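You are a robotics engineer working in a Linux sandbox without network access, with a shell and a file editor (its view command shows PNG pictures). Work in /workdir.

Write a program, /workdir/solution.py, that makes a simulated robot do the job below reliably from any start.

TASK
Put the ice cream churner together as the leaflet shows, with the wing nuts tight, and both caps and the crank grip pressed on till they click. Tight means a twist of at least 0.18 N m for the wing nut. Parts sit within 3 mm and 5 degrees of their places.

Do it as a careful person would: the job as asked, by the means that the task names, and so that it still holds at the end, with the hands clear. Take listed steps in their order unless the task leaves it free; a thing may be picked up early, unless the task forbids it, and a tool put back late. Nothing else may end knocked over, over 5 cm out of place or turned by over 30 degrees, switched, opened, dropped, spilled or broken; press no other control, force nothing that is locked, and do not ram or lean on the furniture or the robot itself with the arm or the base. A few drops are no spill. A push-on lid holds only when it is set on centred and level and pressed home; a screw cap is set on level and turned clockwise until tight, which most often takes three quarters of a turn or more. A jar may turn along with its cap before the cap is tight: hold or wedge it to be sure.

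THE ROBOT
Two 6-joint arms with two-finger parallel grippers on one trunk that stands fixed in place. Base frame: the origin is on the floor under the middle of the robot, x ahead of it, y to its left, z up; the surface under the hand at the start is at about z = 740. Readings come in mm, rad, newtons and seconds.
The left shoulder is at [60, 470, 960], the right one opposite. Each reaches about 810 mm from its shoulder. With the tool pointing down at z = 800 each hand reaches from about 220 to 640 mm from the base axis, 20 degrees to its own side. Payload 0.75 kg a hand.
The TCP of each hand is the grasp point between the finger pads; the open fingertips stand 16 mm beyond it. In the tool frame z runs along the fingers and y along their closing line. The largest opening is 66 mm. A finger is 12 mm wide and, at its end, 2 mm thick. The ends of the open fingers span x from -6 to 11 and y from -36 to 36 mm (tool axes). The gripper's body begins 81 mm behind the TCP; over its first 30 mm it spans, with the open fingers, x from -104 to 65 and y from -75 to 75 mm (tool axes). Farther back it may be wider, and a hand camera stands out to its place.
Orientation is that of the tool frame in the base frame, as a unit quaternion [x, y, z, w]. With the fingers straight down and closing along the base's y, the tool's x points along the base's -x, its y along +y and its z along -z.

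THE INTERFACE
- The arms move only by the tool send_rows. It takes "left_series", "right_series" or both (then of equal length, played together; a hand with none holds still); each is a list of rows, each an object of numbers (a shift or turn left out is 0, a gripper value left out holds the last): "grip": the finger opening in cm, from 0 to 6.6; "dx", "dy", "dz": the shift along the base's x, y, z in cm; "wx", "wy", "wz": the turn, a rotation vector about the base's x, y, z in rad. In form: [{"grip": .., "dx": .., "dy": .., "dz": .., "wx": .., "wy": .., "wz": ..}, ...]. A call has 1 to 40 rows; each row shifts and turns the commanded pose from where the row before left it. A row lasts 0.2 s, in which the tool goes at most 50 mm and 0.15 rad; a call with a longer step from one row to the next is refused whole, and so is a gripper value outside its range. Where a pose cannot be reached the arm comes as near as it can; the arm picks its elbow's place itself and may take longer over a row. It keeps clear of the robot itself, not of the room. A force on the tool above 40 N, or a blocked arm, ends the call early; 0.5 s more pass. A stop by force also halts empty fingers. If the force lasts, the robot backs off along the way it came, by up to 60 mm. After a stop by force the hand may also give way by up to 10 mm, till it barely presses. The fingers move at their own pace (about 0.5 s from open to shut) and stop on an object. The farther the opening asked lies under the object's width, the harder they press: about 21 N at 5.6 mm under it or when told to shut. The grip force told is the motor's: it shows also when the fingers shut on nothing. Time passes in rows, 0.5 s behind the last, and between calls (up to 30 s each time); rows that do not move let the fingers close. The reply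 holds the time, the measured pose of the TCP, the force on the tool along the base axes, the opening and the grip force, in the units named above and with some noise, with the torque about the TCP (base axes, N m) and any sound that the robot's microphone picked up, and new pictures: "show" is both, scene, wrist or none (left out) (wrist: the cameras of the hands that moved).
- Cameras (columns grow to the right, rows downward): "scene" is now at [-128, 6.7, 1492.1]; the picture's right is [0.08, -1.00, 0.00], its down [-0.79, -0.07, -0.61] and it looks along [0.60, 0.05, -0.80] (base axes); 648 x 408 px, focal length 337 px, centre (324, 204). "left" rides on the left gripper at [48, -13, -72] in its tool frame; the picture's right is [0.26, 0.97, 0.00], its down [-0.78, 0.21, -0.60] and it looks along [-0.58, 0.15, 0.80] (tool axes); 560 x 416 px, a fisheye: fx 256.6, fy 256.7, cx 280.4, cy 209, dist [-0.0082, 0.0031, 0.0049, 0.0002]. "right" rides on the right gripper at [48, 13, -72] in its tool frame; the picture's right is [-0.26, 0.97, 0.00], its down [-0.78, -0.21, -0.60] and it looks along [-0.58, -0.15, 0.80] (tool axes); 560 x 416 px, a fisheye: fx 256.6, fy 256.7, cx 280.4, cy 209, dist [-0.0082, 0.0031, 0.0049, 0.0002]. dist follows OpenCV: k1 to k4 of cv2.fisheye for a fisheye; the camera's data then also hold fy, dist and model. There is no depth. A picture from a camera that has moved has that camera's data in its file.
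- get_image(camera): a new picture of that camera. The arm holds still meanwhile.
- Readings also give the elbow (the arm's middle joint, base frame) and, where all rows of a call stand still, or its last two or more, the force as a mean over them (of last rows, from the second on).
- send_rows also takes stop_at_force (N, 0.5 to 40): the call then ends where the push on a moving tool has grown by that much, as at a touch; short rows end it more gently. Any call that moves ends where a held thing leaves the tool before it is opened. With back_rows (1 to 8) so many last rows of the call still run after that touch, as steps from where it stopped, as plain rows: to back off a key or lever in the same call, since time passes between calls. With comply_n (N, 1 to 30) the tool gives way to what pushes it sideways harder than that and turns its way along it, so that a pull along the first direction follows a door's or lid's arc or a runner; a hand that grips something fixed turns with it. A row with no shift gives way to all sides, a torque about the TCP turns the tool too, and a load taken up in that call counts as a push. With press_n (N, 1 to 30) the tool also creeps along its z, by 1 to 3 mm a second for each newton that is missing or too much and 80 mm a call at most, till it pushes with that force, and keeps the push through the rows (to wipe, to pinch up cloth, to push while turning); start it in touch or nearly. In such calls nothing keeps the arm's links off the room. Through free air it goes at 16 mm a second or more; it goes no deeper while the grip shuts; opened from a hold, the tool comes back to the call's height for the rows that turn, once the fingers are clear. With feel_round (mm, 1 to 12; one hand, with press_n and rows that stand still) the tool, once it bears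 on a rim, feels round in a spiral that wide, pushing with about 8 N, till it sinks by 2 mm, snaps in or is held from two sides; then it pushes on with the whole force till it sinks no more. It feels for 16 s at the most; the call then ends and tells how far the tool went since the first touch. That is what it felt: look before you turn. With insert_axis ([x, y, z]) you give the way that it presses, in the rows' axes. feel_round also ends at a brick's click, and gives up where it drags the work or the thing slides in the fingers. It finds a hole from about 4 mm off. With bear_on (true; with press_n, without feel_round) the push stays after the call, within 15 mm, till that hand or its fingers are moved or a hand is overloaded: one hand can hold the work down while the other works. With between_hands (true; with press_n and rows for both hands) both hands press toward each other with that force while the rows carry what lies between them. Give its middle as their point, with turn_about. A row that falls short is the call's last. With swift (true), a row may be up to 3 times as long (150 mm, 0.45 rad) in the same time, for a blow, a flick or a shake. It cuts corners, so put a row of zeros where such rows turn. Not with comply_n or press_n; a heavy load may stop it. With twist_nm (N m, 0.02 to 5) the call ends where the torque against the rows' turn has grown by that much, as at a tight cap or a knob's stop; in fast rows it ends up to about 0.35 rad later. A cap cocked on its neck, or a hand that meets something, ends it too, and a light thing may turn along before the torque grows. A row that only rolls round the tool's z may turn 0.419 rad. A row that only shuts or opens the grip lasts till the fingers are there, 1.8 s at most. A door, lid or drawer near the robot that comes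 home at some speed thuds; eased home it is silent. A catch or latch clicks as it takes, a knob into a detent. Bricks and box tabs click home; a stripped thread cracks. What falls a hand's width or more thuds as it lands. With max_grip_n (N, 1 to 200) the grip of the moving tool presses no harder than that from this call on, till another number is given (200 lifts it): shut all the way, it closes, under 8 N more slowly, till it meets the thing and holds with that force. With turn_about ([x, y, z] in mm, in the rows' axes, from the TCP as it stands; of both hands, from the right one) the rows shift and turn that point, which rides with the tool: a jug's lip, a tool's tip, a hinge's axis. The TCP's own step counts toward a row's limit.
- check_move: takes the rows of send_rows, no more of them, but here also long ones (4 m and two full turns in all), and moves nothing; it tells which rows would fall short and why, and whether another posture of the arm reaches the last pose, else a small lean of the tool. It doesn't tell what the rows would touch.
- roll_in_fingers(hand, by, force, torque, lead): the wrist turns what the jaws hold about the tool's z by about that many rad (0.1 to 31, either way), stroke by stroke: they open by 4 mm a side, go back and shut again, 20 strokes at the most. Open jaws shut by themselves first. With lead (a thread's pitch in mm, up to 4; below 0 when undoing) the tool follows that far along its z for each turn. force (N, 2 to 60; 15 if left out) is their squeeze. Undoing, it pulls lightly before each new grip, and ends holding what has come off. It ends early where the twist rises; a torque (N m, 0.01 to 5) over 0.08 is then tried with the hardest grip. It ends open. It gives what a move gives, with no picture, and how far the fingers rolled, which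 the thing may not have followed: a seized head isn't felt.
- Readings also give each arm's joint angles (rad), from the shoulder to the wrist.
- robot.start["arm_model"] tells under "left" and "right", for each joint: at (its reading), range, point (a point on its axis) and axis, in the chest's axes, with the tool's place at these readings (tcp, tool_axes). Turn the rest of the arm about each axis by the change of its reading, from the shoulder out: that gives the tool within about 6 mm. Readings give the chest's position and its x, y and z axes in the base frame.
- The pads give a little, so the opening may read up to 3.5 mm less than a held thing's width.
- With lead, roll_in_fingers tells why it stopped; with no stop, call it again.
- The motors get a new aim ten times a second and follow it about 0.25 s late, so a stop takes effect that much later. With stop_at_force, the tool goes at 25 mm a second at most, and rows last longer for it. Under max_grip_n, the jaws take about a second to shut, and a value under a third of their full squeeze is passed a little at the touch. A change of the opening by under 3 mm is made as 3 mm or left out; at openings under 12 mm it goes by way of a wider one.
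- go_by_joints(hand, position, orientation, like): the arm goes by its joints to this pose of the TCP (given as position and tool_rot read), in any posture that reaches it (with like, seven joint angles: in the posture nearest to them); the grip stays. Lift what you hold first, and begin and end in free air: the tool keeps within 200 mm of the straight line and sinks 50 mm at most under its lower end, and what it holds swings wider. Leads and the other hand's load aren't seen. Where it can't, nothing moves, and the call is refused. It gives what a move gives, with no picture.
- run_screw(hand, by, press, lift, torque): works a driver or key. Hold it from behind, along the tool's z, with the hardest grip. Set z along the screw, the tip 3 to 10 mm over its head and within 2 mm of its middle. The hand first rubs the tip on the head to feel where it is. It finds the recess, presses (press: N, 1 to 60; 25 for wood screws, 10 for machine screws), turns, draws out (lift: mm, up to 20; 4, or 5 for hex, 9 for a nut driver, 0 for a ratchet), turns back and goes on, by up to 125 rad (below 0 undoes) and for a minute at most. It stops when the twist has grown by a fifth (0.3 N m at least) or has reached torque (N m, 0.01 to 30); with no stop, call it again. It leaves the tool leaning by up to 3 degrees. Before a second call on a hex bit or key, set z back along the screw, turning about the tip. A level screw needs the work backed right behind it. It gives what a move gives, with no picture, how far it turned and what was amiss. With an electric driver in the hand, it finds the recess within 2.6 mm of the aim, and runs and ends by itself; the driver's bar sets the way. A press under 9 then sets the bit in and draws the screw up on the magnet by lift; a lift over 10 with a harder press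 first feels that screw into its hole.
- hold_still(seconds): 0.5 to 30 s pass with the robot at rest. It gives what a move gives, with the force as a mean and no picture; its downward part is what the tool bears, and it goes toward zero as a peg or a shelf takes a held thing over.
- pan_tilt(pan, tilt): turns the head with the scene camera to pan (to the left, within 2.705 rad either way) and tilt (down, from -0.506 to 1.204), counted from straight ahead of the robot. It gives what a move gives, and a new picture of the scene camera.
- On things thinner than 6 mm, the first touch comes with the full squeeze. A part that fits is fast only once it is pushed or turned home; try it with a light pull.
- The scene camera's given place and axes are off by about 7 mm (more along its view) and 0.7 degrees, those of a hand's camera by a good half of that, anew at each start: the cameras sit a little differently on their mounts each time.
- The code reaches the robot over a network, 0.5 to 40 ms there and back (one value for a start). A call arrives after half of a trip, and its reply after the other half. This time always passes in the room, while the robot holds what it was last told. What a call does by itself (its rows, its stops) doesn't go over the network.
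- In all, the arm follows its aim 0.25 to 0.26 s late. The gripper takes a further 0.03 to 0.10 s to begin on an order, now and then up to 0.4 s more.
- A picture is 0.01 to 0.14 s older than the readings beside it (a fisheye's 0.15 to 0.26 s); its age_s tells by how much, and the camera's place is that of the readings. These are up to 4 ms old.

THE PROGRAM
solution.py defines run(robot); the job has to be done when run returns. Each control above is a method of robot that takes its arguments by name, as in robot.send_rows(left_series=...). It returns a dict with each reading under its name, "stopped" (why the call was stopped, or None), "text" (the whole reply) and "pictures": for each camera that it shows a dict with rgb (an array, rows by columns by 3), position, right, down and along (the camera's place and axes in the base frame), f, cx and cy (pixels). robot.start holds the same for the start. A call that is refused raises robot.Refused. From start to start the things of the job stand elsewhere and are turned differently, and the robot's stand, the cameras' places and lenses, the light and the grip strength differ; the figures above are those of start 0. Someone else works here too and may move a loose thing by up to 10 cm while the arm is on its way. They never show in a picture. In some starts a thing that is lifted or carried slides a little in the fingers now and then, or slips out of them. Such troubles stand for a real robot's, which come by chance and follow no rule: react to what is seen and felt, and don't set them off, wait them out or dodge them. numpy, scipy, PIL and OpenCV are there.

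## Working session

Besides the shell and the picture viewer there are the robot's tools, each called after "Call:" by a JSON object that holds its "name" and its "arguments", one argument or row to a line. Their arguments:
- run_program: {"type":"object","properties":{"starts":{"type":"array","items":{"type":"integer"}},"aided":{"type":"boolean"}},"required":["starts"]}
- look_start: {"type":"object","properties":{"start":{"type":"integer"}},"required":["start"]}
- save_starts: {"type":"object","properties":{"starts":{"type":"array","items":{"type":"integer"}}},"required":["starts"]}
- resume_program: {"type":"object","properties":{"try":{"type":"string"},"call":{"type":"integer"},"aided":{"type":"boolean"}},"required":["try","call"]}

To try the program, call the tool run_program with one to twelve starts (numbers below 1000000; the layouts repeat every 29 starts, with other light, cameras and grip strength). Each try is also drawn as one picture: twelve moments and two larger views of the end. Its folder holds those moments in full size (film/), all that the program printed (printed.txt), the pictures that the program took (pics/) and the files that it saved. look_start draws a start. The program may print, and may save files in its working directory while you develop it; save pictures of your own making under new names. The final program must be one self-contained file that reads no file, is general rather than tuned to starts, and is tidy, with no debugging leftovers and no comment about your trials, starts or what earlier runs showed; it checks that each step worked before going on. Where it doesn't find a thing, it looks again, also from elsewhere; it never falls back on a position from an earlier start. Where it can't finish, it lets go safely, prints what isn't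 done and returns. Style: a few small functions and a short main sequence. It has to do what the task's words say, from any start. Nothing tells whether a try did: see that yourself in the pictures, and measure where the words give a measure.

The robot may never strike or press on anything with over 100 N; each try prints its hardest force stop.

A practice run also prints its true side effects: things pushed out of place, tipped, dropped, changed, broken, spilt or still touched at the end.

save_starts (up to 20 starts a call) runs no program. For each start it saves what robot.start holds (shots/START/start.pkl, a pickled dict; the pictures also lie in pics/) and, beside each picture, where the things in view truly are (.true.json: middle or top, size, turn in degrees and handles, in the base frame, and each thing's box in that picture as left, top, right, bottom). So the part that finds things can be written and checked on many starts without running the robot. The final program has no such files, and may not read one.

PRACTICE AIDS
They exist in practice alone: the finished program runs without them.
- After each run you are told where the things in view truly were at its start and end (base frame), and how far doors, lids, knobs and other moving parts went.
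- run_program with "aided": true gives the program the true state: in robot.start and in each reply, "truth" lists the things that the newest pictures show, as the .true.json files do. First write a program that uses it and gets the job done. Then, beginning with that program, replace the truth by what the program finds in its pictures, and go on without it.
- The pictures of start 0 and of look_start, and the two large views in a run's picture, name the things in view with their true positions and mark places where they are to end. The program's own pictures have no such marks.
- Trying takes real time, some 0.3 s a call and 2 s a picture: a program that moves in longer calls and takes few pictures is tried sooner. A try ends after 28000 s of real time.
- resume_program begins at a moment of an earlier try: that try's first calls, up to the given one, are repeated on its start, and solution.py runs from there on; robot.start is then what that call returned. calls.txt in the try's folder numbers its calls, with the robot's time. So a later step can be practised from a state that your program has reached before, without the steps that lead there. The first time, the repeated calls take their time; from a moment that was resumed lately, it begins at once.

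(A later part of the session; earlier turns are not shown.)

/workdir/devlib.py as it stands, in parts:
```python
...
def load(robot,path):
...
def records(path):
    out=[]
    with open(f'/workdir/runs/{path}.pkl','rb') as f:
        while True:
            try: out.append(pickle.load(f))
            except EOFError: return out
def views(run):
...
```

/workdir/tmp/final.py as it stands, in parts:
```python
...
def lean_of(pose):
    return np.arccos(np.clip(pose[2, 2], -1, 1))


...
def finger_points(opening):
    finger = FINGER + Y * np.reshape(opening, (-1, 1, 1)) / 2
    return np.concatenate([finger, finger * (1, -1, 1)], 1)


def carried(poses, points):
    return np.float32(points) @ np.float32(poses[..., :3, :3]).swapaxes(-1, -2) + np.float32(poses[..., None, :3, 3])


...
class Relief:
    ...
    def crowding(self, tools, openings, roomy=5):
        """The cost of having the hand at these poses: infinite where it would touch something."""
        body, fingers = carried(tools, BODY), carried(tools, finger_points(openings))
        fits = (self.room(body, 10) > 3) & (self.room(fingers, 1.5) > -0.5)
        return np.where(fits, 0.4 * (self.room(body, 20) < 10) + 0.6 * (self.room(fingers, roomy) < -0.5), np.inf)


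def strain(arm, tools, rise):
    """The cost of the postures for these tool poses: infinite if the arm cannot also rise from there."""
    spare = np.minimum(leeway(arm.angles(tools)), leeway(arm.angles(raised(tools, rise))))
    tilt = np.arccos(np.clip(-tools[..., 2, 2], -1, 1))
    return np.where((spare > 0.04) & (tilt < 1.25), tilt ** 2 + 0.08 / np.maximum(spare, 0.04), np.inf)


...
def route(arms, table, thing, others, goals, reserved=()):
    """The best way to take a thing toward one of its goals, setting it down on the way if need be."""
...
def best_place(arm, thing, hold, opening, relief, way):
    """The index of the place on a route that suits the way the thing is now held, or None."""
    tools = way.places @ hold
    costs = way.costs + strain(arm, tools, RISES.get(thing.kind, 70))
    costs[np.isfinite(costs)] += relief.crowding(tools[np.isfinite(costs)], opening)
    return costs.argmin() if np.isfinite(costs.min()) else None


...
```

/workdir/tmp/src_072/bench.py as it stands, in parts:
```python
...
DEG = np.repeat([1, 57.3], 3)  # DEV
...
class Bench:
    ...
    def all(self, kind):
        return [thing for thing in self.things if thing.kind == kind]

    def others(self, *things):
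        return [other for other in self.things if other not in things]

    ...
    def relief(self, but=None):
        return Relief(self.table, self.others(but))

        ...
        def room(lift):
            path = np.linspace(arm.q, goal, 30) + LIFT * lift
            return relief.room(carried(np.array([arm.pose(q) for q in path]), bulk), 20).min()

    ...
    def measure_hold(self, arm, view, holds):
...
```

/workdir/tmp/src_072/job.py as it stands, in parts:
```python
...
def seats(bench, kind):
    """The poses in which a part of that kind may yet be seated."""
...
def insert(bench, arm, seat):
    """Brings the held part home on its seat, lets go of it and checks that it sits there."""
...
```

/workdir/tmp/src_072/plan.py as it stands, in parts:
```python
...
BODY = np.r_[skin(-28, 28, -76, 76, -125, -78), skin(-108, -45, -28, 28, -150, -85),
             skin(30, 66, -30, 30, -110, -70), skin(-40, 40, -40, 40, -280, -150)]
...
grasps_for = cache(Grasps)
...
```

View /workdir/tmp/a.png

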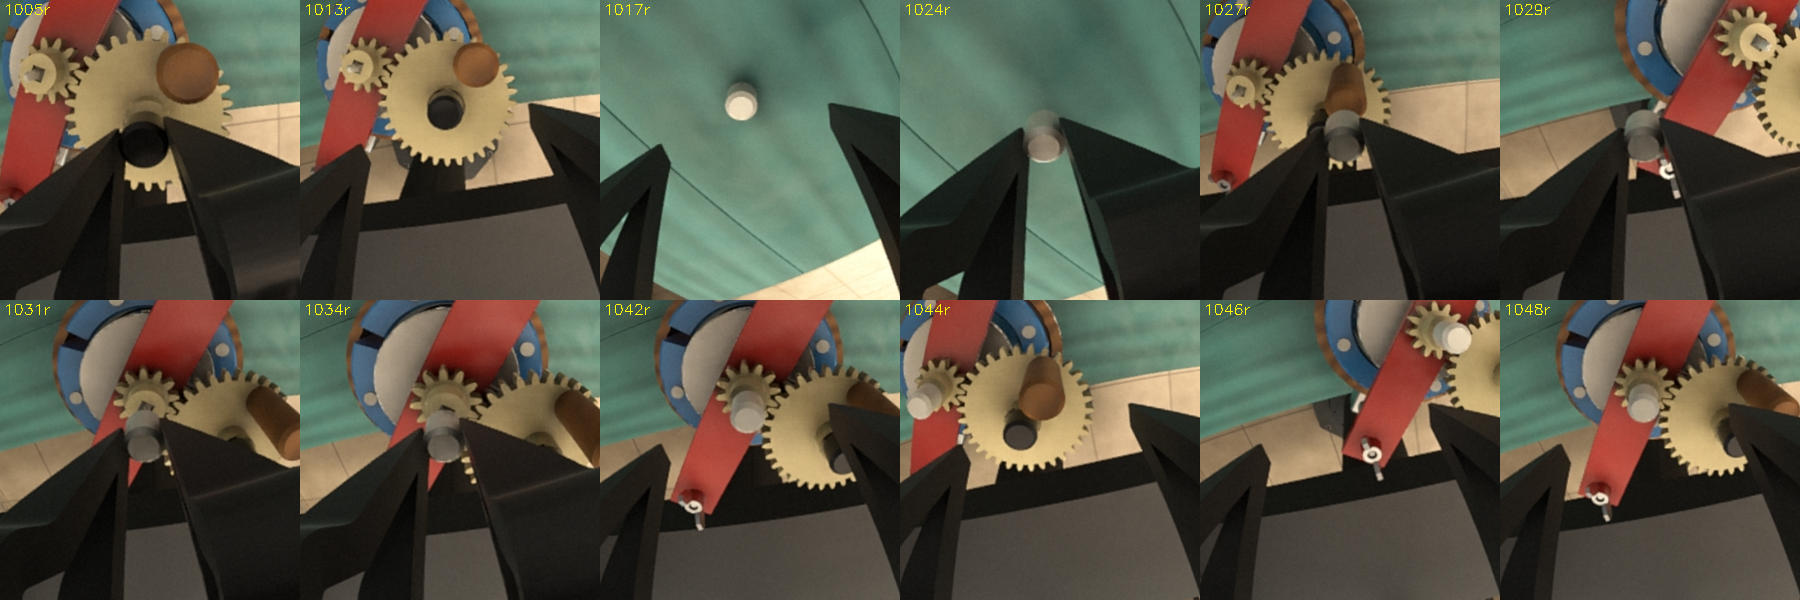

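```bash
cd /workdir; cat > tmp/k2.py <<'E'
import sys; sys.path.insert(0,'/workdir')
from devlib import *
import job
from bench import *
def test(run,state,call):
    _,b=load(None,f'{run}/{state}'); V=views(run)
    left=[t for t in b.all('nut') if not t.done]; goals=job.seats(b,'nut')
    thing,way=min(((t,route(b.arms,b.table,t,b.others(t),goals)) for t in left),key=lambda p:p[1].cost)
    after=min(c for c in V if c>call); g=grasps_for('nut')
    v=V[call]; arm=way.arm; arm.held,arm.hold,arm.opening=thing,v.hold,v.opening; thing.origin=thing.pose; thing.play=1
    class R: n=call
    b.robot=R
    b.measure_hold(arm,v,[v.hold,g.squared[way.grasp]])
    print(run,call,'cost',way.cost,'hold-plan',gap(g.squared[way.grasp],arm.hold)*DEG,'tool in nut',g.squared[way.grasp][:3,2:].T)
    for name,hold,op in (('plan',g.squared[way.grasp],g.openings[way.grasp]),('real',arm.hold,arm.opening+11)):
        tools=way.places@hold; st=strain(arm,tools,70); ok=np.isfinite(way.costs+st); rel=b.relief(thing)
        fr=rel.room(carried(tools[ok],finger_points(op)),1.5); br=rel.room(carried(tools[ok],BODY),10)
        print('  ',name,'finite',np.isfinite(way.costs).sum(),'reach',ok.sum(),'finger room',np.round(np.sort(fr)[::-1][:5],2),'body',np.round(np.sort(br)[::-1][:3],1),'best',(way.costs+st)[ok].min(initial=99))
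for a in (('072_start67','m476',487),('072_start67','m495',508),('072_start67','m745',757)): test(*a)
E
OMP_NUM_THREADS=1 python3 tmp/k2.py 2>&1 | tail -20 | cut -c1-250; sed -n 280,302p runs/072_start69/printed.txt | cut -c1-170
```

```text
  hold 487 0.72 [ 0.18 -0.51 -0.51  0.36  1.19 -0.33] 32.7
072_start67 487 cost 16.273479949107163 hold-plan [ 0.06 -2.2   0.62 -0.13  0.32  0.  ] tool in nut [[ 0.   -1.    0.09]
 [-0.   12.72 11.18]]
   plan finite 1277 reach 56 finger room [10.95 10.95 10.95 10.95 10.95] body [86.5 86.5 86.5] best 15.93812330048417
   real finite 1277 reach 56 finger room [10.39 10.39 10.39 10.39 10.39] body [84.4 84.4 84.4] best 15.940661569155257
  hold 508 0.73 [  0.34   0.1   -0.15  -2.23 -10.81   0.65] 32.3
072_start67 508 cost 16.274298439107593 hold-plan [ 0.07 -2.46  0.46 -0.48  0.79  0.  ] tool in nut [[ 0.   -1.    0.09]
 [-0.   12.72 11.18]]
   plan finite 1279 reach 56 finger room [10.95 10.95 10.95 10.95 10.95] body [86.5 86.5 86.5] best 15.937951159581493
   real finite 1279 reach 55 finger room [10.06 10.06 10.06 10.06 10.06] body [84.5 84.5 84.5] best 15.941552469680301
  hold 757 0.55 [-0.12 -0.07 -0.45 -9.51  1.9   1.8 ] 32.3
072_start67 757 cost 16.412047790376633 hold-plan [-0.16 -2.31 -0.3  -0.64 -0.49 -0.  ] tool in nut [[ 0.   -0.98  0.17]
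 [-0.   13.27 15.4 ]]
   plan finite 1297 reach 49 finger room [1.6 1.6 1.6 1.6 1.6] body [84.9 84.9 84.9] best 15.952252089402215
   real finite 1297 reach 45 finger room [-0.76 -0.76 -0.76 -0.76 -0.76] body [81.9 81.9 81.9] best 15.954852370893256
  stroke -1.55 1.55 11.3 -0.15 0.45
  proof 1.67 0.09 stopped in row 5 (right hand): the torque grew by the amount asked; the commanded pose is now the measured one
  churner 0.49 [ 1.62 -1.05  0.02  0.01  0.01 -0.42] 
STATE 550 real 1374 s cpu 129 s rss 408
carry 550 nut left 29.65 [590.48  24.38 746.16]
  see 555 nut 0.72 [-0.58 -1.4   1.09 -0.61 -0.02 -0.68]
  shut 13.9 11.2 [-0.35 -0.74  1.95] 32.2
  hold 564 0.74 [ 0.39  0.51  1.74  4.2  -3.67 -1.57] 13.9
Trying again: the nut sits askew in the fingers. @ 564
STATE 573 real 1411 s cpu 132 s rss 408
carry 573 nut left 30.66 [591.33  20.99 746.16]
  see 576 nut 0.68 [ 2.54 -3.21  1.12 10.69 -0.29  2.47]
  shut 14.0 11.2 [1.27 0.45 3.33] 33.3
  hold 587 0.55 [-1.08  0.75  1.73  7.32 -4.89 20.52] 14.0
Trying again: the nut sits askew in the fingers. @ 587
  HEARD 590  thud
stops so far: 1, the hardest at 40 N
STATE 592 real 1436 s cpu 135 s rss 408
carry 592 nut left 28.13 [595.36  13.95 746.16]
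  see 596 nut 0.06 [-0.59  1.9  -0.15  1.13  0.08  1.98]
  see 596 nut 0.27 [-27.26  24.73   0.1  -10.76  -0.67 -10.  ]
Trying again: the nut is not where it was. @ 596
  churner 0.45 [-0.39  0.48  0.71  0.01  0.01  0.45] 
```

```bash
cd /workdir; python3 - <<'E'
import cv2,glob,re,numpy as np
F=sorted([(int(re.findall(r'(\d+)_',f.split('/')[-1])[0]),f) for f in glob.glob('runs/072_start66/pics/*.png')])
F=[f for n,f in F if 1025<=n<=1050][:6]
ims=[cv2.imread(f) for f in F]
cv2.imwrite('tmp/a.png',np.vstack([np.hstack(ims[:3]),np.hstack(ims[3:6])]))
E
```

```text
(no output)
```

View /workdir/tmp/a.png

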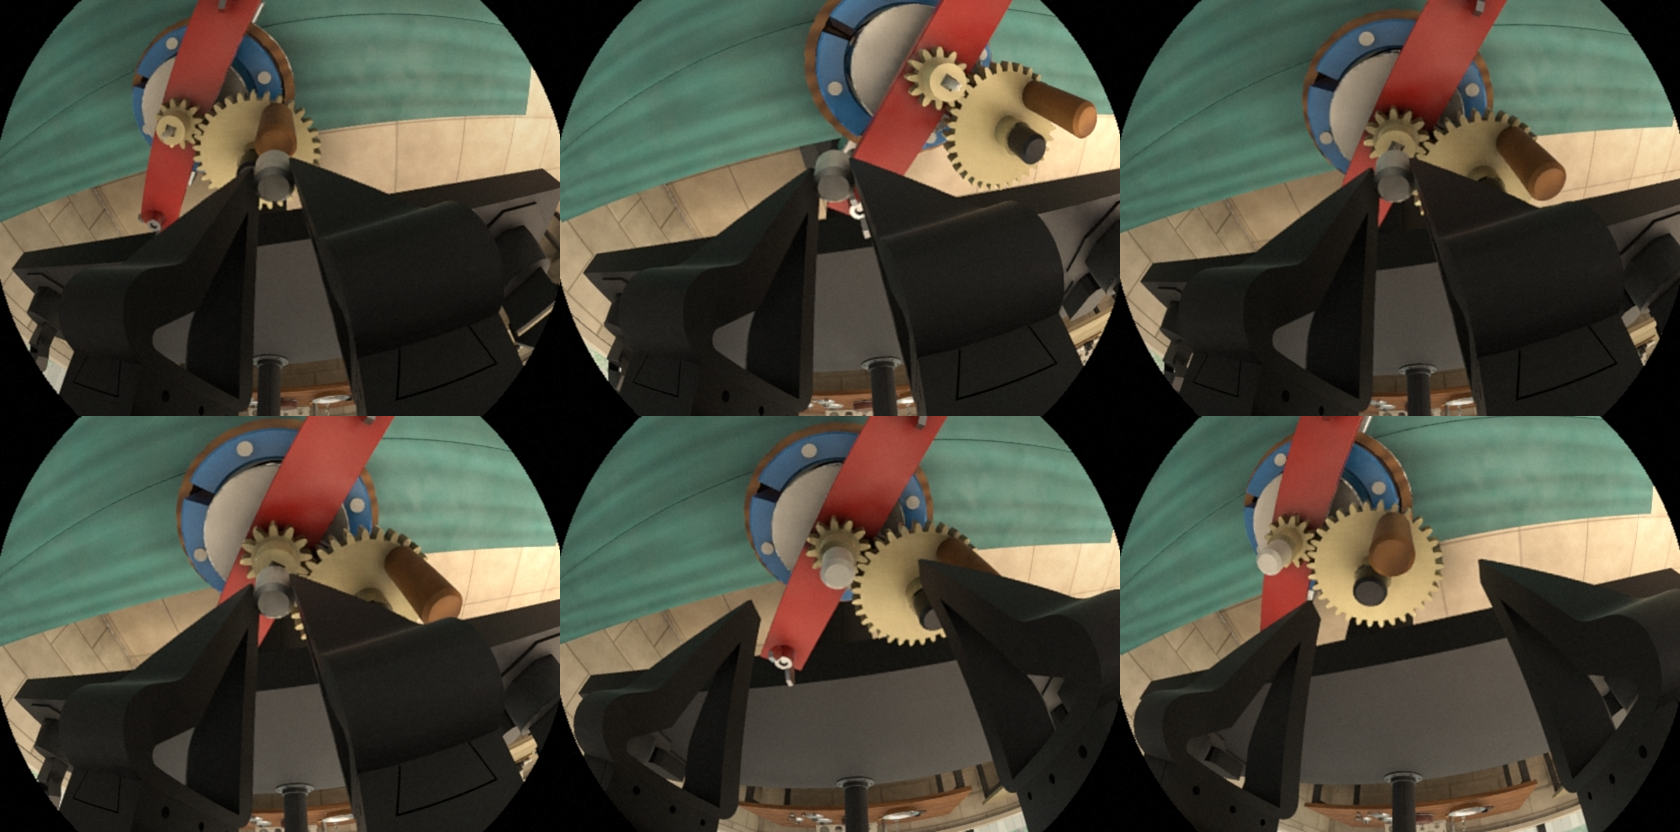

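```bash
cd /workdir; cat >> tmp/k2.py <<'E'
E
python3 - <<'E'
s=open('/workdir/tmp/k2.py').read()
s=s.replace("for a in ((","""        c=rel.crowding(tools[ok],op); print('     crowd',np.round(c,1)[:60]); print('     fr',np.round(fr,1)); print('     lean',np.round([lean_of(p) for p in way.places[ok]],2)); print('     cost',np.round((way.costs+st)[ok],1))
    print('  place',best_place(arm,thing,arm.hold,arm.opening+11,b.relief(thing),way))
for a in ((""").replace(",('072_start67','m495',508)","")
open('/workdir/tmp/k2.py','w').write(s)
E
OMP_NUM_THREADS=1 python3 tmp/k2.py 2>&1 | tail -60 | cut -c1-200; sed -n 276,300p runs/072_start67/printed.txt | cut -c1-150
```

```text
  hold 487 0.72 [ 0.18 -0.51 -0.51  0.36  1.19 -0.33] 32.7
072_start67 487 cost 16.273479949107163 hold-plan [ 0.06 -2.2   0.62 -0.13  0.32  0.  ] tool in nut [[ 0.   -1.    0.09]
 [-0.   12.72 11.18]]
   plan finite 1277 reach 56 finger room [10.95 10.95 10.95 10.95 10.95] body [86.5 86.5 86.5] best 15.93812330048417
     crowd [inf inf inf inf inf inf inf inf inf inf inf inf 0.4 0.  inf 0.4 inf 0.4 inf inf 0.  0.  inf inf 0.4 0.  inf 0.  0.4 0.  0.4 0.  inf inf inf 0.  inf inf inf inf inf 0.
 0.  0.  0.  inf inf inf 0.  0.  0.  0.  inf inf 0.  0. ]
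     fr [  10.9    6.1   10.9   10.9   10.9   10.9   10.9   10.9   10.9   -6.7   10.9   10.9    1.7    1.7    1.7    1.7    1.7    1.7    1.7    1.7    1.7    1.7    1.7    1.7
    1.7    1.7    1.7    1.7    1.7    1.7    1.7    1.7 -102.9    1.7    1.7    1.7    1.7    1.7    1.7  -26.6  -86.3    1.7    1.7    1.7    1.7    1.7    1.7    1.7
    1.7    1.7    1.7    1.7    1.7    1.7    1.7    1.7]
     lean [0.48 0.48 0.48 0.48 0.48 0.48 0.48 0.48 0.48 0.48 0.48 0.48 1.69 1.69 1.69 1.69 1.69 1.69 1.69 1.69 1.69 1.69 1.69 1.69 1.69 1.69 1.69 1.69 1.69 1.69 1.69 1.69 1.69
 1.69 1.69 1.69 1.69 1.69 1.69 1.69 1.69 1.69 1.69 1.69 1.69 1.69 1.69 1.69 1.69 1.69 1.69 1.69 1.69 1.69 1.69 1.69]
     cost [16.6 18.4 17.  18.3 16.6 17.7 18.7 17.7 16.6 17.7 17.3 17.9 24.8 25.2 34.6 24.6 24.2 25.3 16.1 32.7 17.1 16.8 26.2 26.3 24.  25.2 17.  16.7 17.4 17.8 16.5 15.9 32.7
 17.6 23.6 23.7 24.3 27.6 32.5 27.2 32.9 16.3 16.5 23.8 23.7 24.7 16.8 28.8 17.1 24.6 15.9 16.4 32.  25.4 17.7 17.2]
   real finite 1277 reach 56 finger room [10.39 10.39 10.39 10.39 10.39] body [84.4 84.4 84.4] best 15.940661569155257
     crowd [inf inf inf inf inf inf inf inf inf inf inf inf inf inf inf inf inf inf inf inf inf inf inf inf inf inf inf inf inf inf inf inf inf inf inf inf inf inf inf inf inf inf
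 inf inf inf inf inf inf inf inf inf inf inf inf inf inf]
     fr [  10.4    5.4   10.4   10.4   10.4   10.4   10.4   10.4   10.4   -7.2   10.4   10.4   -0.5   -0.5   -0.5   -0.5   -0.5   -0.5   -0.5   -0.5   -0.5   -0.5   -0.5   -0.5
   -0.5   -0.5   -0.5   -0.5   -0.5   -0.5   -0.5   -0.5 -101.2   -0.5   -0.5   -0.5   -0.5   -0.5   -0.5  -28.8  -84.7   -0.5   -0.5   -0.5   -0.5   -0.5   -0.5   -0.5
   -0.5   -0.5   -0.5   -0.5   -0.5   -0.5   -0.5   -0.5]
     lean [0.48 0.48 0.48 0.48 0.48 0.48 0.48 0.48 0.48 0.48 0.48 0.48 1.69 1.69 1.69 1.69 1.69 1.69 1.69 1.69 1.69 1.69 1.69 1.69 1.69 1.69 1.69 1.69 1.69 1.69 1.69 1.69 1.69
 1.69 1.69 1.69 1.69 1.69 1.69 1.69 1.69 1.69 1.69 1.69 1.69 1.69 1.69 1.69 1.69 1.69 1.69 1.69 1.69 1.69 1.69 1.69]
     cost [16.6 18.4 17.  18.4 16.6 17.7 18.5 17.7 16.6 17.7 17.3 17.9 24.8 25.2 34.7 24.6 24.2 25.4 16.1 32.7 17.1 16.8 26.2 26.3 24.  25.1 17.  16.7 17.4 17.8 16.5 15.9 32.7
 17.6 23.6 23.7 24.3 27.6 32.6 27.3 33.  16.2 16.5 23.8 23.7 24.7 16.8 28.8 17.1 24.7 15.9 16.4 32.  25.4 17.7 17.2]
  place None
  hold 757 0.55 [-0.12 -0.07 -0.45 -9.51  1.9   1.8 ] 32.3
072_start67 757 cost 16.412047790376633 hold-plan [-0.16 -2.31 -0.3  -0.64 -0.49 -0.  ] tool in nut [[ 0.   -0.98  0.17]
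 [-0.   13.27 15.4 ]]
   plan finite 1297 reach 49 finger room [1.6 1.6 1.6 1.6 1.6] body [84.9 84.9 84.9] best 15.952252089402215
     crowd [0.  0.  inf 0.  inf 0.  0.  inf 0.  0.  0.4 inf inf inf 0.  inf inf inf 0.  0.  inf 0.  inf 0.  0.  0.  0.4 inf 0.  inf inf inf inf 0.  0.  inf 0.  0.  inf inf 0.  0.
 0.  0.  inf 0.  0.  inf inf]
     fr [   1.6    1.6    1.6    1.6    1.6    1.6    1.6    1.6    1.6    1.6    1.6 -103.2    1.6    1.6    1.6    1.6    1.6  -86.7    1.6    1.6    1.6    1.6    1.6    1.6
    1.6    1.6    1.6    1.6    1.6    1.6    1.6    1.6    1.6    1.6    1.6    1.6    1.6    1.6    1.6    1.6    1.6    1.6    1.6    1.6    1.6    1.6    1.6    1.6
  -93.9]
     lean [1.69 1.69 1.69 1.69 1.69 1.69 1.69 1.69 1.69 1.69 1.69 1.69 1.69 1.69 1.69 1.69 1.69 1.69 1.69 1.69 1.69 1.69 1.69 1.69 1.69 1.69 1.69 1.69 1.69 1.69 1.69 1.69 1.69
 1.69 1.69 1.69 1.69 1.69 1.69 1.69 1.69 1.69 1.69 1.69 1.69 1.69 1.69 1.69 1.69]
     cost [24.1 16.3 35.3 25.5 24.2 16.  16.9 18.  16.3 17.1 17.  18.2 29.1 24.2 24.5 17.2 24.2 34.1 19.4 23.9 18.1 17.8 17.8 19.1 18.3 16.  17.5 16.1 16.1 24.6 23.6 28.1 28.1
 16.  16.1 23.8 18.1 16.2 17.5 33.5 17.1 17.1 16.  16.  25.  17.5 24.2 18.2 34.6]
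   real finite 1297 reach 45 finger room [-0.76 -0.76 -0.76 -0.76 -0.76] body [81.9 81.9 81.9] best 15.954852370893256
     crowd [inf inf inf inf inf inf inf inf inf inf inf inf inf inf inf inf inf inf inf inf inf inf inf inf inf inf inf inf inf inf inf inf inf inf inf inf inf inf inf inf inf inf
 inf inf inf]
     fr [  -0.8   -0.8   -0.8   -0.8   -0.8   -0.8   -0.8   -0.8   -0.8   -0.8 -105.6   -0.8   -0.8   -0.8   -0.8  -89.2   -0.8   -0.8   -0.8   -0.8   -0.8   -0.8   -0.8   -0.8
   -0.8   -0.8   -0.8   -0.8   -0.8   -0.8   -0.8   -0.8   -0.8   -0.8   -0.8   -0.8   -0.8   -0.8   -0.8   -0.8   -0.8   -0.8   -0.8   -0.8  -96.1]
     lean [1.69 1.69 1.69 1.69 1.69 1.69 1.69 1.69 1.69 1.69 1.69 1.69 1.69 1.69 1.69 1.69 1.69 1.69 1.69 1.69 1.69 1.69 1.69 1.69 1.69 1.69 1.69 1.69 1.69 1.69 1.69 1.69 1.69
 1.69 1.69 1.69 1.69 1.69 1.69 1.69 1.69 1.69 1.69 1.69 1.69]
     cost [24.1 16.3 35.4 24.2 16.  16.9 18.  16.3 17.1 17.  18.2 24.2 24.5 17.2 24.2 34.1 19.8 23.9 18.  17.8 17.8 18.9 16.  17.5 16.1 16.1 24.6 23.6 27.9 16.  16.1 23.8 18.1
 16.3 17.5 33.6 17.1 17.1 16.  16.  25.  17.5 24.2 18.1 34.6]
  place None
  see 575 nut 0.66 [-0.24  0.32 -0.35 -1.89 -9.99  1.07]
  shut 32.3 34.0 [0.22 0.55 0.97] 29.9
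  hold 582 0.69 [-0.23 -0.61 -0.86 -1.01 -8.76  1.14] 32.3
  hold 584 0.75 [ 0.01 -0.06 -0.07 -5.93 -7.87  1.59] 32.3
  see 594 nut 0.68 [-0.35 -0.33  0.06 -5.38 -7.35  0.64]
STATE 594 real 1356 s cpu 211 s rss 445
carry 594 nut right 8.77 [ 394.02 -533.19  746.16]
  see 598 nut 0.62 [ 0.79  0.55 -0.25 -4.07 -5.47  1.89]
  shut 32.3 34.0 [0.8 0.1 0.1] 29.8
  hold 605 0.66 [-0.01  0.1  -0.96 -2.73 -3.77  1.22] 32.3
  hold 608 0.63 [-0.56 -0.51 -0.46 -2.7   2.72 -1.56] 32.3
  see 615 nut 0.71 [  1.27   2.19  -0.07   0.    -0.01 -10.62]
STATE 615 real 1394 s cpu 216 s rss 445
carry 615 nut right 0.32 [ 398.07 -526.18  749.93]
  see 618 nut 0.65 [ 0.69  0.56  0.12 -0.    0.    0.01]
  shut 12.5 14.0 [-0.1   0.45 -0.01] 29.9
  hold 625 0.76 [ 0.3   0.06 -0.37  0.37  0.45 -0.15] 12.5
  hold 628 0.7 [-0.2  -0.05 -0.16 -0.36  0.74  0.26] 12.5
  hold 630 0.61 [ 0.35  0.07  0.32  0.32 -0.95 -0.35] 12.5
  hold 632 0.69 [-0.09 -0.06 -0.09 -0.15  0.45  0.13] 12.5
  churner 0.46 [-0.73 -0.27  0.18  0.02  0.02  0.34] 
  see 632 tub 0.51 [-0.56  0.19  0.09  0.03  0.16  0.33]
  hold 635 0.67 [ 0.18 -0.05  0.25 -0.03 -0.17 -0.01] 12.5
  over 12 [ 0.76 -0.61 10.16 -0.18 -0.05 -0.05]
  hold 638 0.7 [-0.28  0.29 -0.76 -0.96  0.4  -1.48] 12.2
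```

```bash
cd /workdir; sed -n 302,345p runs/072_start69/printed.txt | cut -c1-150; cat > tmp/k3.py <<'E'
import sys; sys.path.insert(0,'/workdir')
from devlib import *
for d in records('072_start69/sends'):
    if 587<=d['n']<=592: print(d['n'],d['side'],d['held'],d['stopped'],d['w'],len(d['aims']), d['text'][:420].replace('\n',' | '))
E
OMP_NUM_THREADS=1 python3 tmp/k3.py | cut -c1-700; sed -i 's/^for a in ((.*/for a in (("072_start69","m550",564),("072_start69","m573",587)): test(*a)/' tmp/k2.py;  OMP_NUM_THREADS=1 python3 tmp/k2.py 2>&1 | grep -v "^ *[-0-9i]" | cut -c1-200
```

```text
  churner 0.45 [-0.39  0.48  0.71  0.01  0.01  0.45] 
stock [('large gear', 0.71), ('small gear', 0.64), ('rest', 0.66), ('grip', 0.66), ('white cap', 0.55), ('black cap', 0.63)]
  found nut 0.43 [570.56  40.26 746.22] 1.69
STATE 633 real 1550 s cpu 157 s rss 408
carry 633 nut left 12.24 [570.56  40.26 746.16]
  see 636 nut 0.62 [ -1.2    0.56   0.54 -10.92   0.25  -3.28]
  shut 9.0 34.0 [ 0.93 -0.23  1.3 ] 33.0
Trying again: the fingers missed the nut. @ 643
STATE 646 real 1583 s cpu 159 s rss 408
carry 646 nut left 12.06 [569.37  41.16 746.16]
  see 649 nut 0.21 [ 2.51  6.21  0.    3.27 -0.2  -1.39]
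  see 649 nut 0.19 [ 0.93  8.1   0.29  0.88 -0.07  3.95]
Trying again: the nut is not where it was. @ 649
  churner 0.49 [-0.71  0.63  0.9   0.03 -0.06 -0.15] 
stock [('large gear', 0.69), ('small gear', 0.63), ('rest', 0.66), ('grip', 0.72), ('white cap', 0.53), ('black cap', 0.61)]
  found nut 0.57 [571.01  43.92 746.2 ] 1.69
STATE 686 real 1687 s cpu 187 s rss 408
carry 686 nut left 11.69 [571.01  43.92 746.16]
  see 689 nut 0.66 [-0.51 -0.7   0.44  8.12 -7.15  0.89]
  shut 32.2 34.0 [-0.23  0.09  0.77] 32.9
  hold 696 0.68 [ 0.09 -0.13 -0.06  8.33 -7.44  0.39] 32.0
  hold 698 0.69 [ -0.02   0.13   0.38   0.29  -4.12 -10.89] 32.0
  see 706 nut 0.63 [ -0.24  -1.85   0.01   0.01  -0.01 -10.6 ]
STATE 706 real 1727 s cpu 190 s rss 408
carry 706 nut left 0.32 [421.45 436.42 750.01]
  see 709 nut 0.64 [ 0.47  0.49  0.16  0.   -0.   -0.07]
  shut 12.2 14.0 [-0.89  0.45  0.57] 32.9
  hold 716 0.58 [-0.58  0.19 -0.16  1.04  0.79  0.24] 12.2
  hold 718 0.75 [ 0.06  0.09  0.03  0.15 -0.17  0.06] 12.2
  hold 720 0.72 [-0.05  0.16 -0.23  0.19  0.04 -0.05] 12.2
  hold 722 0.69 [ 0.07 -0.07  0.04 -0.12 -0.24 -0.03] 12.2
  churner 0.49 [-0.81  0.23  0.61  0.02  0.05 -0.02] 
  see 722 tub 0.56 [-0.19  0.6   0.95 -0.02  0.05 -0.66]
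  hold 727 0.71 [ 0.1  -0.39  0.34 -1.24 -0.21  0.2 ] 12.2
  over 12 [-0.64  0.46 10.06 -0.96  0.19  0.21]
  hold 730 0.68 [ 0.08 -0.17 -2.09 -2.35  1.65 15.51] 11.5
  started [  0.73   0.35   4.62  -0.11  -0.5  117.65] 0.43 None
  churner 0.51 [ 0.54 -0.33 -0.07 -0.01  0.01  0.2 ] 
  see 734 nut 0.77 [ 0.28  0.25  0.09 -0.   -0.    0.05]
STATE 734 real 1787 s cpu 192 s rss 408
  churner 0.51 [ 0.76  0.66  0.25  0.    0.02 -0.05] 
  see 741 bridge 0.81 [ 0.44  0.21  0.53 -0.05 -0.04  0.01]
  see 741 nut 0.66 [ 0.18  0.15 -1.25  0.02  0.02  0.18]
  churner 0.59 [ 0.35  0.12 -0.01  0.01  0.01 -0.06] 
587 left nut None [ 4.4  -1.3  -2.5   0.07 -0.03 -0.05] 1 t: 1375.0 | left_position: [596.9, 28.0, 770.6] | left_tool_rot: [0.567, 0.7, -0.21, 0.38] | left_wrist_force: [4.4, -1.3, -2.5] | left_mean force: [3.59, -1.86, -2.34] | left_moment: [0.07, -0.03, -0.05] | left_opening: 14.0 | left_grip_force: 32.9 | left_joint angles: [0.557, 1.133, 0.0, 0.916, 1.049, 0.56, -1.58] | left_elbow: [312.0, 313.1, 1032.9] | right_position: [315.8, -544.9, 1081.6] | right_tool_rot: [0.148, 0.989, 0.02, 0.017]
588 left nut None [ 7.5  -3.6  -3.8   0.03  0.01 -0.05] 5 t: 1376.8 | left_position: [593.4, 30.3, 781.1] | left_tool_rot: [0.573, 0.701, -0.207, 0.371] | left_wrist_force: [7.5, -3.6, -3.8] | left_moment: [0.03, 0.01, -0.05] | left_opening: 14.0 | left_grip_force: 33.0 | left_joint angles: [0.557, 1.098, 0.0, 0.941, 1.0, 0.576, -1.538] | left_elbow: [309.9, 314.9, 1044.1] | right_position: [315.8, -545.1, 1081.8] | right_tool_rot: [0.148, 0.989, 0.02, 0.017] | right_wrist_force: [0.0, 0.6, 0.0]
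589 left nut stopped in row 7 (left hand): the force on the tool passed its limit at 40 N (the readings are from after the stop); the commanded pose is now the measured one [11.2  -4.2  -1.    0.07  0.08 -0.03] 9 t: 1378.8 | left_position: [605.2, 22.0, 897.8] | left_tool_rot: [0.637, 0.583, -0.31, 0.397] | left_wrist_force: [11.2, -4.2, -1.0] | left_moment: [0.07, 0.08, -0.03] | left_opening: 14.0 | left_grip_force: 33.3 | left_joint angles: [0.476, 1.171, 0.0, 0.489, 1.025, 1.047, -1.525] | left_elbow: [325.9, 333.0, 1021.9] | right_position: [315.8, -545.1, 1081.8] | right_tool_rot: [0.148, 0.989, 0.02, 0.017] | right_wrist_force: [-1.0, 0.4, 0
590 left None None [-11.8    5.4    0.3   -0.06  -0.03  -0.01] 2 t: 1379.9 | left_position: [605.2, 22.1, 902.7] | left_tool_rot: [0.641, 0.579, -0.307, 0.399] | left_wrist_force: [-11.8, 5.4, 0.3] | left_mean force: [-6.6, 3.89, 0.33] | left_moment: [-0.06, -0.03, -0.01] | left_opening: 25.0 | left_grip_force: 0.1 | left_joint angles: [0.476, 1.164, 0.0, 0.482, 1.016, 1.052, -1.525] | left_elbow: [326.0, 333.1, 1024.0] | right_position: [315.8, -545.1, 1081.8] | right_tool_rot: [0.148, 0.989, 0.02, 0.
591 left None None [13.   -5.5  -1.    0.07  0.08 -0.04] 5 t: 1381.5 | left_position: [606.2, 19.6, 938.8] | left_tool_rot: [0.644, 0.569, -0.303, 0.411] | left_wrist_force: [13.0, -5.5, -1.0] | left_moment: [0.07, 0.08, -0.04] | left_opening: 25.0 | left_grip_force: 0.0 | left_joint angles: [0.478, 1.147, 0.0, 0.407, 0.99, 1.089, -1.471] | left_elbow: [324.0, 333.0, 1029.0] | right_position: [315.8, -545.1, 1081.8] | right_tool_rot: [0.148, 0.989, 0.02, 0.017] | right_wrist_force: [0.8, 0.0, 0.6
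592 left None None [-7.8   4.1  -1.9  -0.08 -0.09  0.01] 2 t: 1382.7 | left_position: [604.3, 19.8, 938.0] | left_tool_rot: [0.645, 0.568, -0.306, 0.408] | left_wrist_force: [-7.8, 4.1, -1.9] | left_mean force: [-1.43, 1.14, -1.91] | left_moment: [-0.08, -0.09, 0.01] | left_opening: 65.9 | left_grip_force: 0.1 | left_joint angles: [0.48, 1.141, 0.0, 0.419, 0.993, 1.093, -1.475] | left_elbow: [323.9, 333.0, 1031.0] | right_position: [315.8, -545.1, 1081.8] | right_tool_rot: [0.148, 0.989, 0.02, 0.
  hold 564 0.74 [ 0.39  0.51  1.74  4.2  -3.67 -1.57] 13.9
 [-8.22 12.42  5.6 ]]
   plan finite 1358 reach 81 finger room [0.51 0.51 0.51 0.51 0.51] body [9.9 9.9 9.9] best 16.50785312563967
     crowd [0.4 inf 0.4 inf inf 0.4 0.4 0.4 0.4 inf 0.4 0.4 inf inf 0.4 inf 0.4 0.4 0.4 0.4 inf inf inf inf 0.4 0.4 0.4 inf 0.4 0.4 0.4 inf 0.4 0.4 0.4 0.4 0.4 0.4 0.4 0.4 inf 0.4
     fr [   0.5    0.5    0.5    0.5    0.5    0.5    0.5    0.5    0.5    0.5    0.5    0.5    0.5    0.5    0.5  -54.1    0.5    0.5    0.5    0.5    0.5    0.5  -97.2  -97.4
     lean [1.69 1.69 1.69 1.69 1.69 1.69 1.69 1.69 1.69 1.69 1.69 1.69 1.69 1.69 1.69 1.69 1.69 1.69 1.69 1.69 1.69 1.69 1.69 1.69 1.69 1.69 1.69 1.69 1.69 1.69 1.69 1.69 1.69
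     cost [40.4 16.7 25.4 19.3 16.8 16.5 25.8 16.7 17.9 16.9 17.5 17.2 23.9 17.9 24.  26.3 16.5 27.1 30.  16.6 24.3 17.4 27.8 18.6 16.8 17.4 17.5 26.4 24.6 16.8 37.2 34.7 17.
   real finite 1358 reach 97 finger room [-0.35 -0.35 -0.35 -0.35 -0.35] body [1.6 1.6 1.6] best 16.259975008303762
     crowd [inf inf inf inf inf inf inf inf inf inf inf inf inf inf inf inf inf inf inf inf inf inf inf inf inf inf inf inf inf inf inf inf inf inf inf inf inf inf inf inf inf inf
     fr [ -11.1  -11.1  -11.1  -11.1  -11.1  -11.1  -11.1  -81.9  -11.1  -11.1  -11.1  -11.1  -11.1  -11.1  -11.1  -11.1  -11.1  -11.1  -11.1  -11.1  -11.1  -11.1  -11.1  -11.1
     lean [0.48 0.48 0.48 0.48 0.48 0.48 0.48 0.48 0.48 0.48 0.48 0.48 0.48 0.48 0.48 0.48 0.48 0.48 0.48 0.48 0.48 0.48 0.48 0.48 0.48 0.48 0.48 0.48 0.48 0.48 0.48 0.48 0.48
     cost [17.3 17.1 19.2 26.2 25.6 16.4 25.7 16.9 16.8 17.5 17.  16.5 26.4 26.5 17.3 17.7 18.7 25.6 18.8 27.  16.3 26.3 26.3 26.4 18.2 19.4 25.6 16.8 26.4 25.8 17.2 16.9 17.8
  place None
  hold 587 0.55 [-1.08  0.75  1.73  7.32 -4.89 20.52] 14.0
 [-8.22 12.42  5.6 ]]
   plan finite 1356 reach 82 finger room [0.55 0.55 0.55 0.55 0.55] body [9.9 9.9 9.9] best 16.508486640996534
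     crowd [0.4 inf 0.4 inf inf 0.4 0.4 0.4 0.4 inf 0.4 0.4 0.4 inf inf 0.4 inf 0.4 0.4 0.4 inf inf inf inf 0.4 0.4 0.4 inf 0.4 0.4 0.4 inf 0.4 0.4 0.4 0.4 0.4 0.4 0.4 0.4 inf 0.4
     fr [   0.6    0.6    0.6    0.6    0.6    0.6    0.6    0.6    0.6    0.6    0.6    0.6    0.6    0.6    0.6    0.6  -54.1    0.6    0.6    0.6    0.6    0.6  -97.2  -97.4
     lean [1.69 1.69 1.69 1.69 1.69 1.69 1.69 1.69 1.69 1.69 1.69 1.69 1.69 1.69 1.69 1.69 1.69 1.69 1.69 1.69 1.69 1.69 1.69 1.69 1.69 1.69 1.69 1.69 1.69 1.69 1.69 1.69 1.69
     cost [40.9 16.7 25.4 19.2 16.9 16.5 26.  16.7 17.9 16.9 17.5 18.4 17.1 23.9 17.9 24.1 26.3 16.5 27.1 16.6 24.3 17.4 27.7 18.5 16.8 17.4 17.4 26.4 24.5 16.8 38.  35.  17.
   real finite 1356 reach 62 finger room [1.37 1.37 1.37 1.37 1.37] body [-4. -4. -4.] best 16.871357202517544
     crowd [inf inf inf inf inf inf inf inf inf inf inf inf inf inf inf inf inf inf inf inf inf inf inf inf inf inf inf inf inf inf inf inf inf inf inf inf inf inf inf inf inf inf
     fr [   1.4    1.4    1.4    1.4    1.4    1.4    1.4    1.4  -44.7    1.4    1.4    1.4 -113.8    1.4 -113.7    1.4    1.4    1.4 -135.4 -113.7    1.4 -140.4    1.4    1.4
     lean [1.69 1.69 1.69 1.69 1.69 1.69 1.69 1.69 1.69 1.69 1.69 1.69 1.69 1.69 1.69 1.69 1.69 1.69 1.69 1.69 1.69 1.69 1.69 1.69 1.69 1.69 1.69 1.69 1.69 1.69 1.69 1.69 1.69
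     cost [40.6 17.1 25.8 19.3 16.9 17.5 17.1 18.2 17.3 19.1 17.5 18.7 26.9 18.2 26.6 17.  27.3 17.7 27.8 19.6 17.3 26.6 24.8 17.1 38.2 17.3 24.6 17.6 33.4 17.2 40.6 16.9 24.3
  place None
```

```bash
cd /workdir; grep -B7 -A9 "not seen in the fingers" runs/072_start65/printed.txt | cut -c1-170;  echo; grep -B14 -A12 "does not go home" runs/072_start66/printed.txt | cut -c1-170; grep -B6 -A12 "left the tool" runs/072_start68/printed.txt | cut -c1-170
```

```text
  see 202 pack 0.73 [ 0.23 -0.1  -0.21 -0.07 -0.01 -0.18]
STATE 202 real 679 s cpu 141 s rss 415
carry 202 pack left 0.46 [364.04 164.99 789.24]
  see 205 pack 0.62 [-0.87 -0.72 -0.17 -0.09  0.04  0.  ]
  shut 21.4 21 [-0.03  0.44  0.02] 33.0
  hold 212 0.66 [-0.81  0.09  1.03 -1.2   0.19  0.47] 21.4
  hold 214 0.25 [-8.03 39.75  7.58 24.05  6.15 -4.23] 21.6
Trying again: the pack is not seen in the fingers. @ 214
  churner 0.44 [-55.4  -11.69   0.16   0.01  -0.04 -43.29] 
stock [('pack', 0.06), ('pack', 0.5), ('lid', 0.55), ('bridge', 0.58), ('can', 0.5), ('small gear', 0.45), ('rest', 0.54), ('grip', 0.65), ('white cap', 0.44), ('black ca
  found pack 0.58 [460.37 227.16 755.91] 1.57
  found small gear 0.45 [639.78  83.13 750.  ] 0.0
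  found white cap 0.42 [460.76 -67.59 748.  ] 0.0
  found nut 0.41 [571.82  71.19 746.21] 1.69
STATE 261 real 838 s cpu 191 s rss 415
site [310. -40.] -0.58 []
drag 10 1 0.15
--
  see 295 pack 0.49 [ 0.1  -0.09  0.55  0.05  0.02  0.07]
STATE 295 real 912 s cpu 199 s rss 415
carry 295 pack left 0.55 [321.86 205.66 790.1 ]
  see 299 pack 0.59 [-1.81 -0.8  -0.65 -0.09  0.    1.04]
  shut 21.4 21 [-0.47  0.63 -0.18] 32.4
  hold 307 0.55 [-3.65 -0.61 -0.2  -0.93  1.42 -0.4 ] 21.4
  hold 309 0.28 [-2.25 43.13 17.66 28.77  1.66 -2.41] 21.6
Trying again: the pack is not seen in the fingers. @ 309
  churner 0.46 [-57.77  -8.64   0.62  -0.04  -0.03 -44.21] 
stock [('pack', 0.12), ('lid', 0.47), ('bridge', 0.55), ('can', 0.45), ('rest', 0.54), ('grip', 0.5), ('black cap', 0.51), ('nut', 0.53), ('large gear', 0.51), ('dasher',
  found pack 0.51 [374.91 249.59 789.5 ] 0.0
  found nut 0.47 [572.22  71.   746.23] 1.69
STATE 358 real 1067 s cpu 238 s rss 415
site [310. -30.] -0.53 []
drag 10 1 0.31
  churner 0.45 [ 0.96 -0.36  0.18  0.   -0.01  0.02] 
  shut 7.8 9 [0.72 0.5  1.07] 33.1

  hold 151 0.61 [ 0.85  0.07 -0.51  0.01 -0.4   0.35] 21.7
  over 82 [ 0.41  0.64 80.6   0.05 -0.26  0.35]
  sink 69.0 [-0.65 -1.22 71.2  -0.12 -0.03  0.1 ] [-4.0, 7.4, -2.5]
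  sink 61.0 [-1.37 -0.36 56.92  0.38 -0.08 -0.27] [0.6, -0.4, -4.0]
  sink 48.0 [-0.68 -1.96 49.48 -0.15 -0.18 -0.02] [-0.1, 1.7, -2.2]
  sink 29.74 [-0.61 -0.42 30.14  0.2  -0.15  0.18] [-1.6, 4.9, -2.9]
  sink 10.0 [ 0.21 -1.83 11.46 -0.08 -0.2   0.26] [-0.8, 2.2, -1.7]
  sink 1.0 [-0.42 -1.63  1.82  0.05 -0.13 -0.08] [-1.4, 2.4, -1.7]
  sink -0.5 [-0.24 -0.94  2.39 -0.01 -0.14  0.05] [-4.6, 9.5, -1.8]
  hold 159 0.65 [-0.05 -0.02  0.92 -0.06  0.17 -0.13] 21.7
  home [-0.4  -1.06  3.32 -0.08  0.03 -0.09]
  sink -0.5 [-0.04 -0.95  3.28 -0.05 -0.02  0.1 ] [0.2, -0.1, 0.3]
  hold 161 0.65 [ 0.03 -0.02 -0.02  0.   -0.01  0.01] 21.5
  home [ 0.1  -1.16  3.32 -0.1  -0.03  0.11]
Trying again: the pack does not go home. @ 161
STATE 172 real 584 s cpu 100 s rss 382
carry 172 pack left 0.45 [486.15 355.96 789.5 ]
  see 175 pack 0.71 [-0.36 -0.79 -0.54 -0.    0.08 -0.45]
  shut 21.7 21 [ 1.   -0.19  0.97] 26.1
  hold 182 0.59 [ 1.32  0.92 -0.35  0.62  0.14 -0.03] 21.7
  hold 186 0.67 [ 2.85  0.47 -1.56  0.27 -1.91 -0.21] 21.5
  hold 188 0.69 [-0.38 -0.11  0.09 -0.05  0.2  -0.08] 21.7
  churner 0.63 [-0.07 -0.04  0.13 -0.01  0.   -0.17] 
  see 188 tub 0.63 [ 0.02 -0.03  0.5  -0.03  0.01 -0.02]
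  hold 194 0.62 [ 1.13  0.29 -0.22  0.14 -0.59  0.13] 21.5
  over 82 [ 0.99  1.48 79.55  0.56 -0.52  0.1 ]
  hold 199 0.65 [-0.13  0.05 -0.06  0.03  0.05 -0.02] 21.5
  see 187 pack 0.6 [ 0.04  0.8  -0.25 -0.02 -0.05  0.11]
STATE 187 real 583 s cpu 88 s rss 427
carry 187 pack left 0.73 [326.27 257.55 789.29]
  see 191 pack 0.65 [ 0.49  0.67 -0.11  0.05  0.11  1.26]
  shut 21.4 21 [ 0.1  -0.84 -0.02] 32.8
  hold 200 0.62 [-0.19  0.09  1.29  0.62  0.91  0.13] 21.4
Trying again: stopped in row 4 (left hand): the held thing left the tool; the commanded pose is now the measured one. @ 201
  churner 0.56 [-0.09  0.86  0.17  0.02  0.01  0.53] 
stock [('pack', 0.1), ('pack', 0.63), ('large gear', 0.67), ('lid', 0.61), ('bridge', 0.76), ('can', 0.55), ('dasher', 0.54), ('small gear', 0.7), ('rest', 0.69), ('grip'
  found pack 0.66 [382.8  222.12 755.55] 1.58
STATE 242 real 714 s cpu 118 s rss 427
carry 242 pack left 10.53 [689.76 152.05 789.5 ]
  see 245 pack 0.61 [ 0.91  0.02 -0.04  0.03 -0.    0.52]
  shut 23.2 21 [-0.51  0.67 -1.66] 32.5
  hold 255 0.72 [ -0.18 -17.23  13.81 -11.65  -4.49  -4.87] 22.6
  hold 257 0.54 [ 4.83 -3.52  3.94 -3.15 -2.55  1.19] 22.0
  see 265 pack 0.5 [-0.4  -0.04 -0.09  0.02  0.04  0.11]
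STATE 265 real 762 s cpu 121 s rss 427
carry 265 pack left 0.74 [334.39 381.05 789.45]
```

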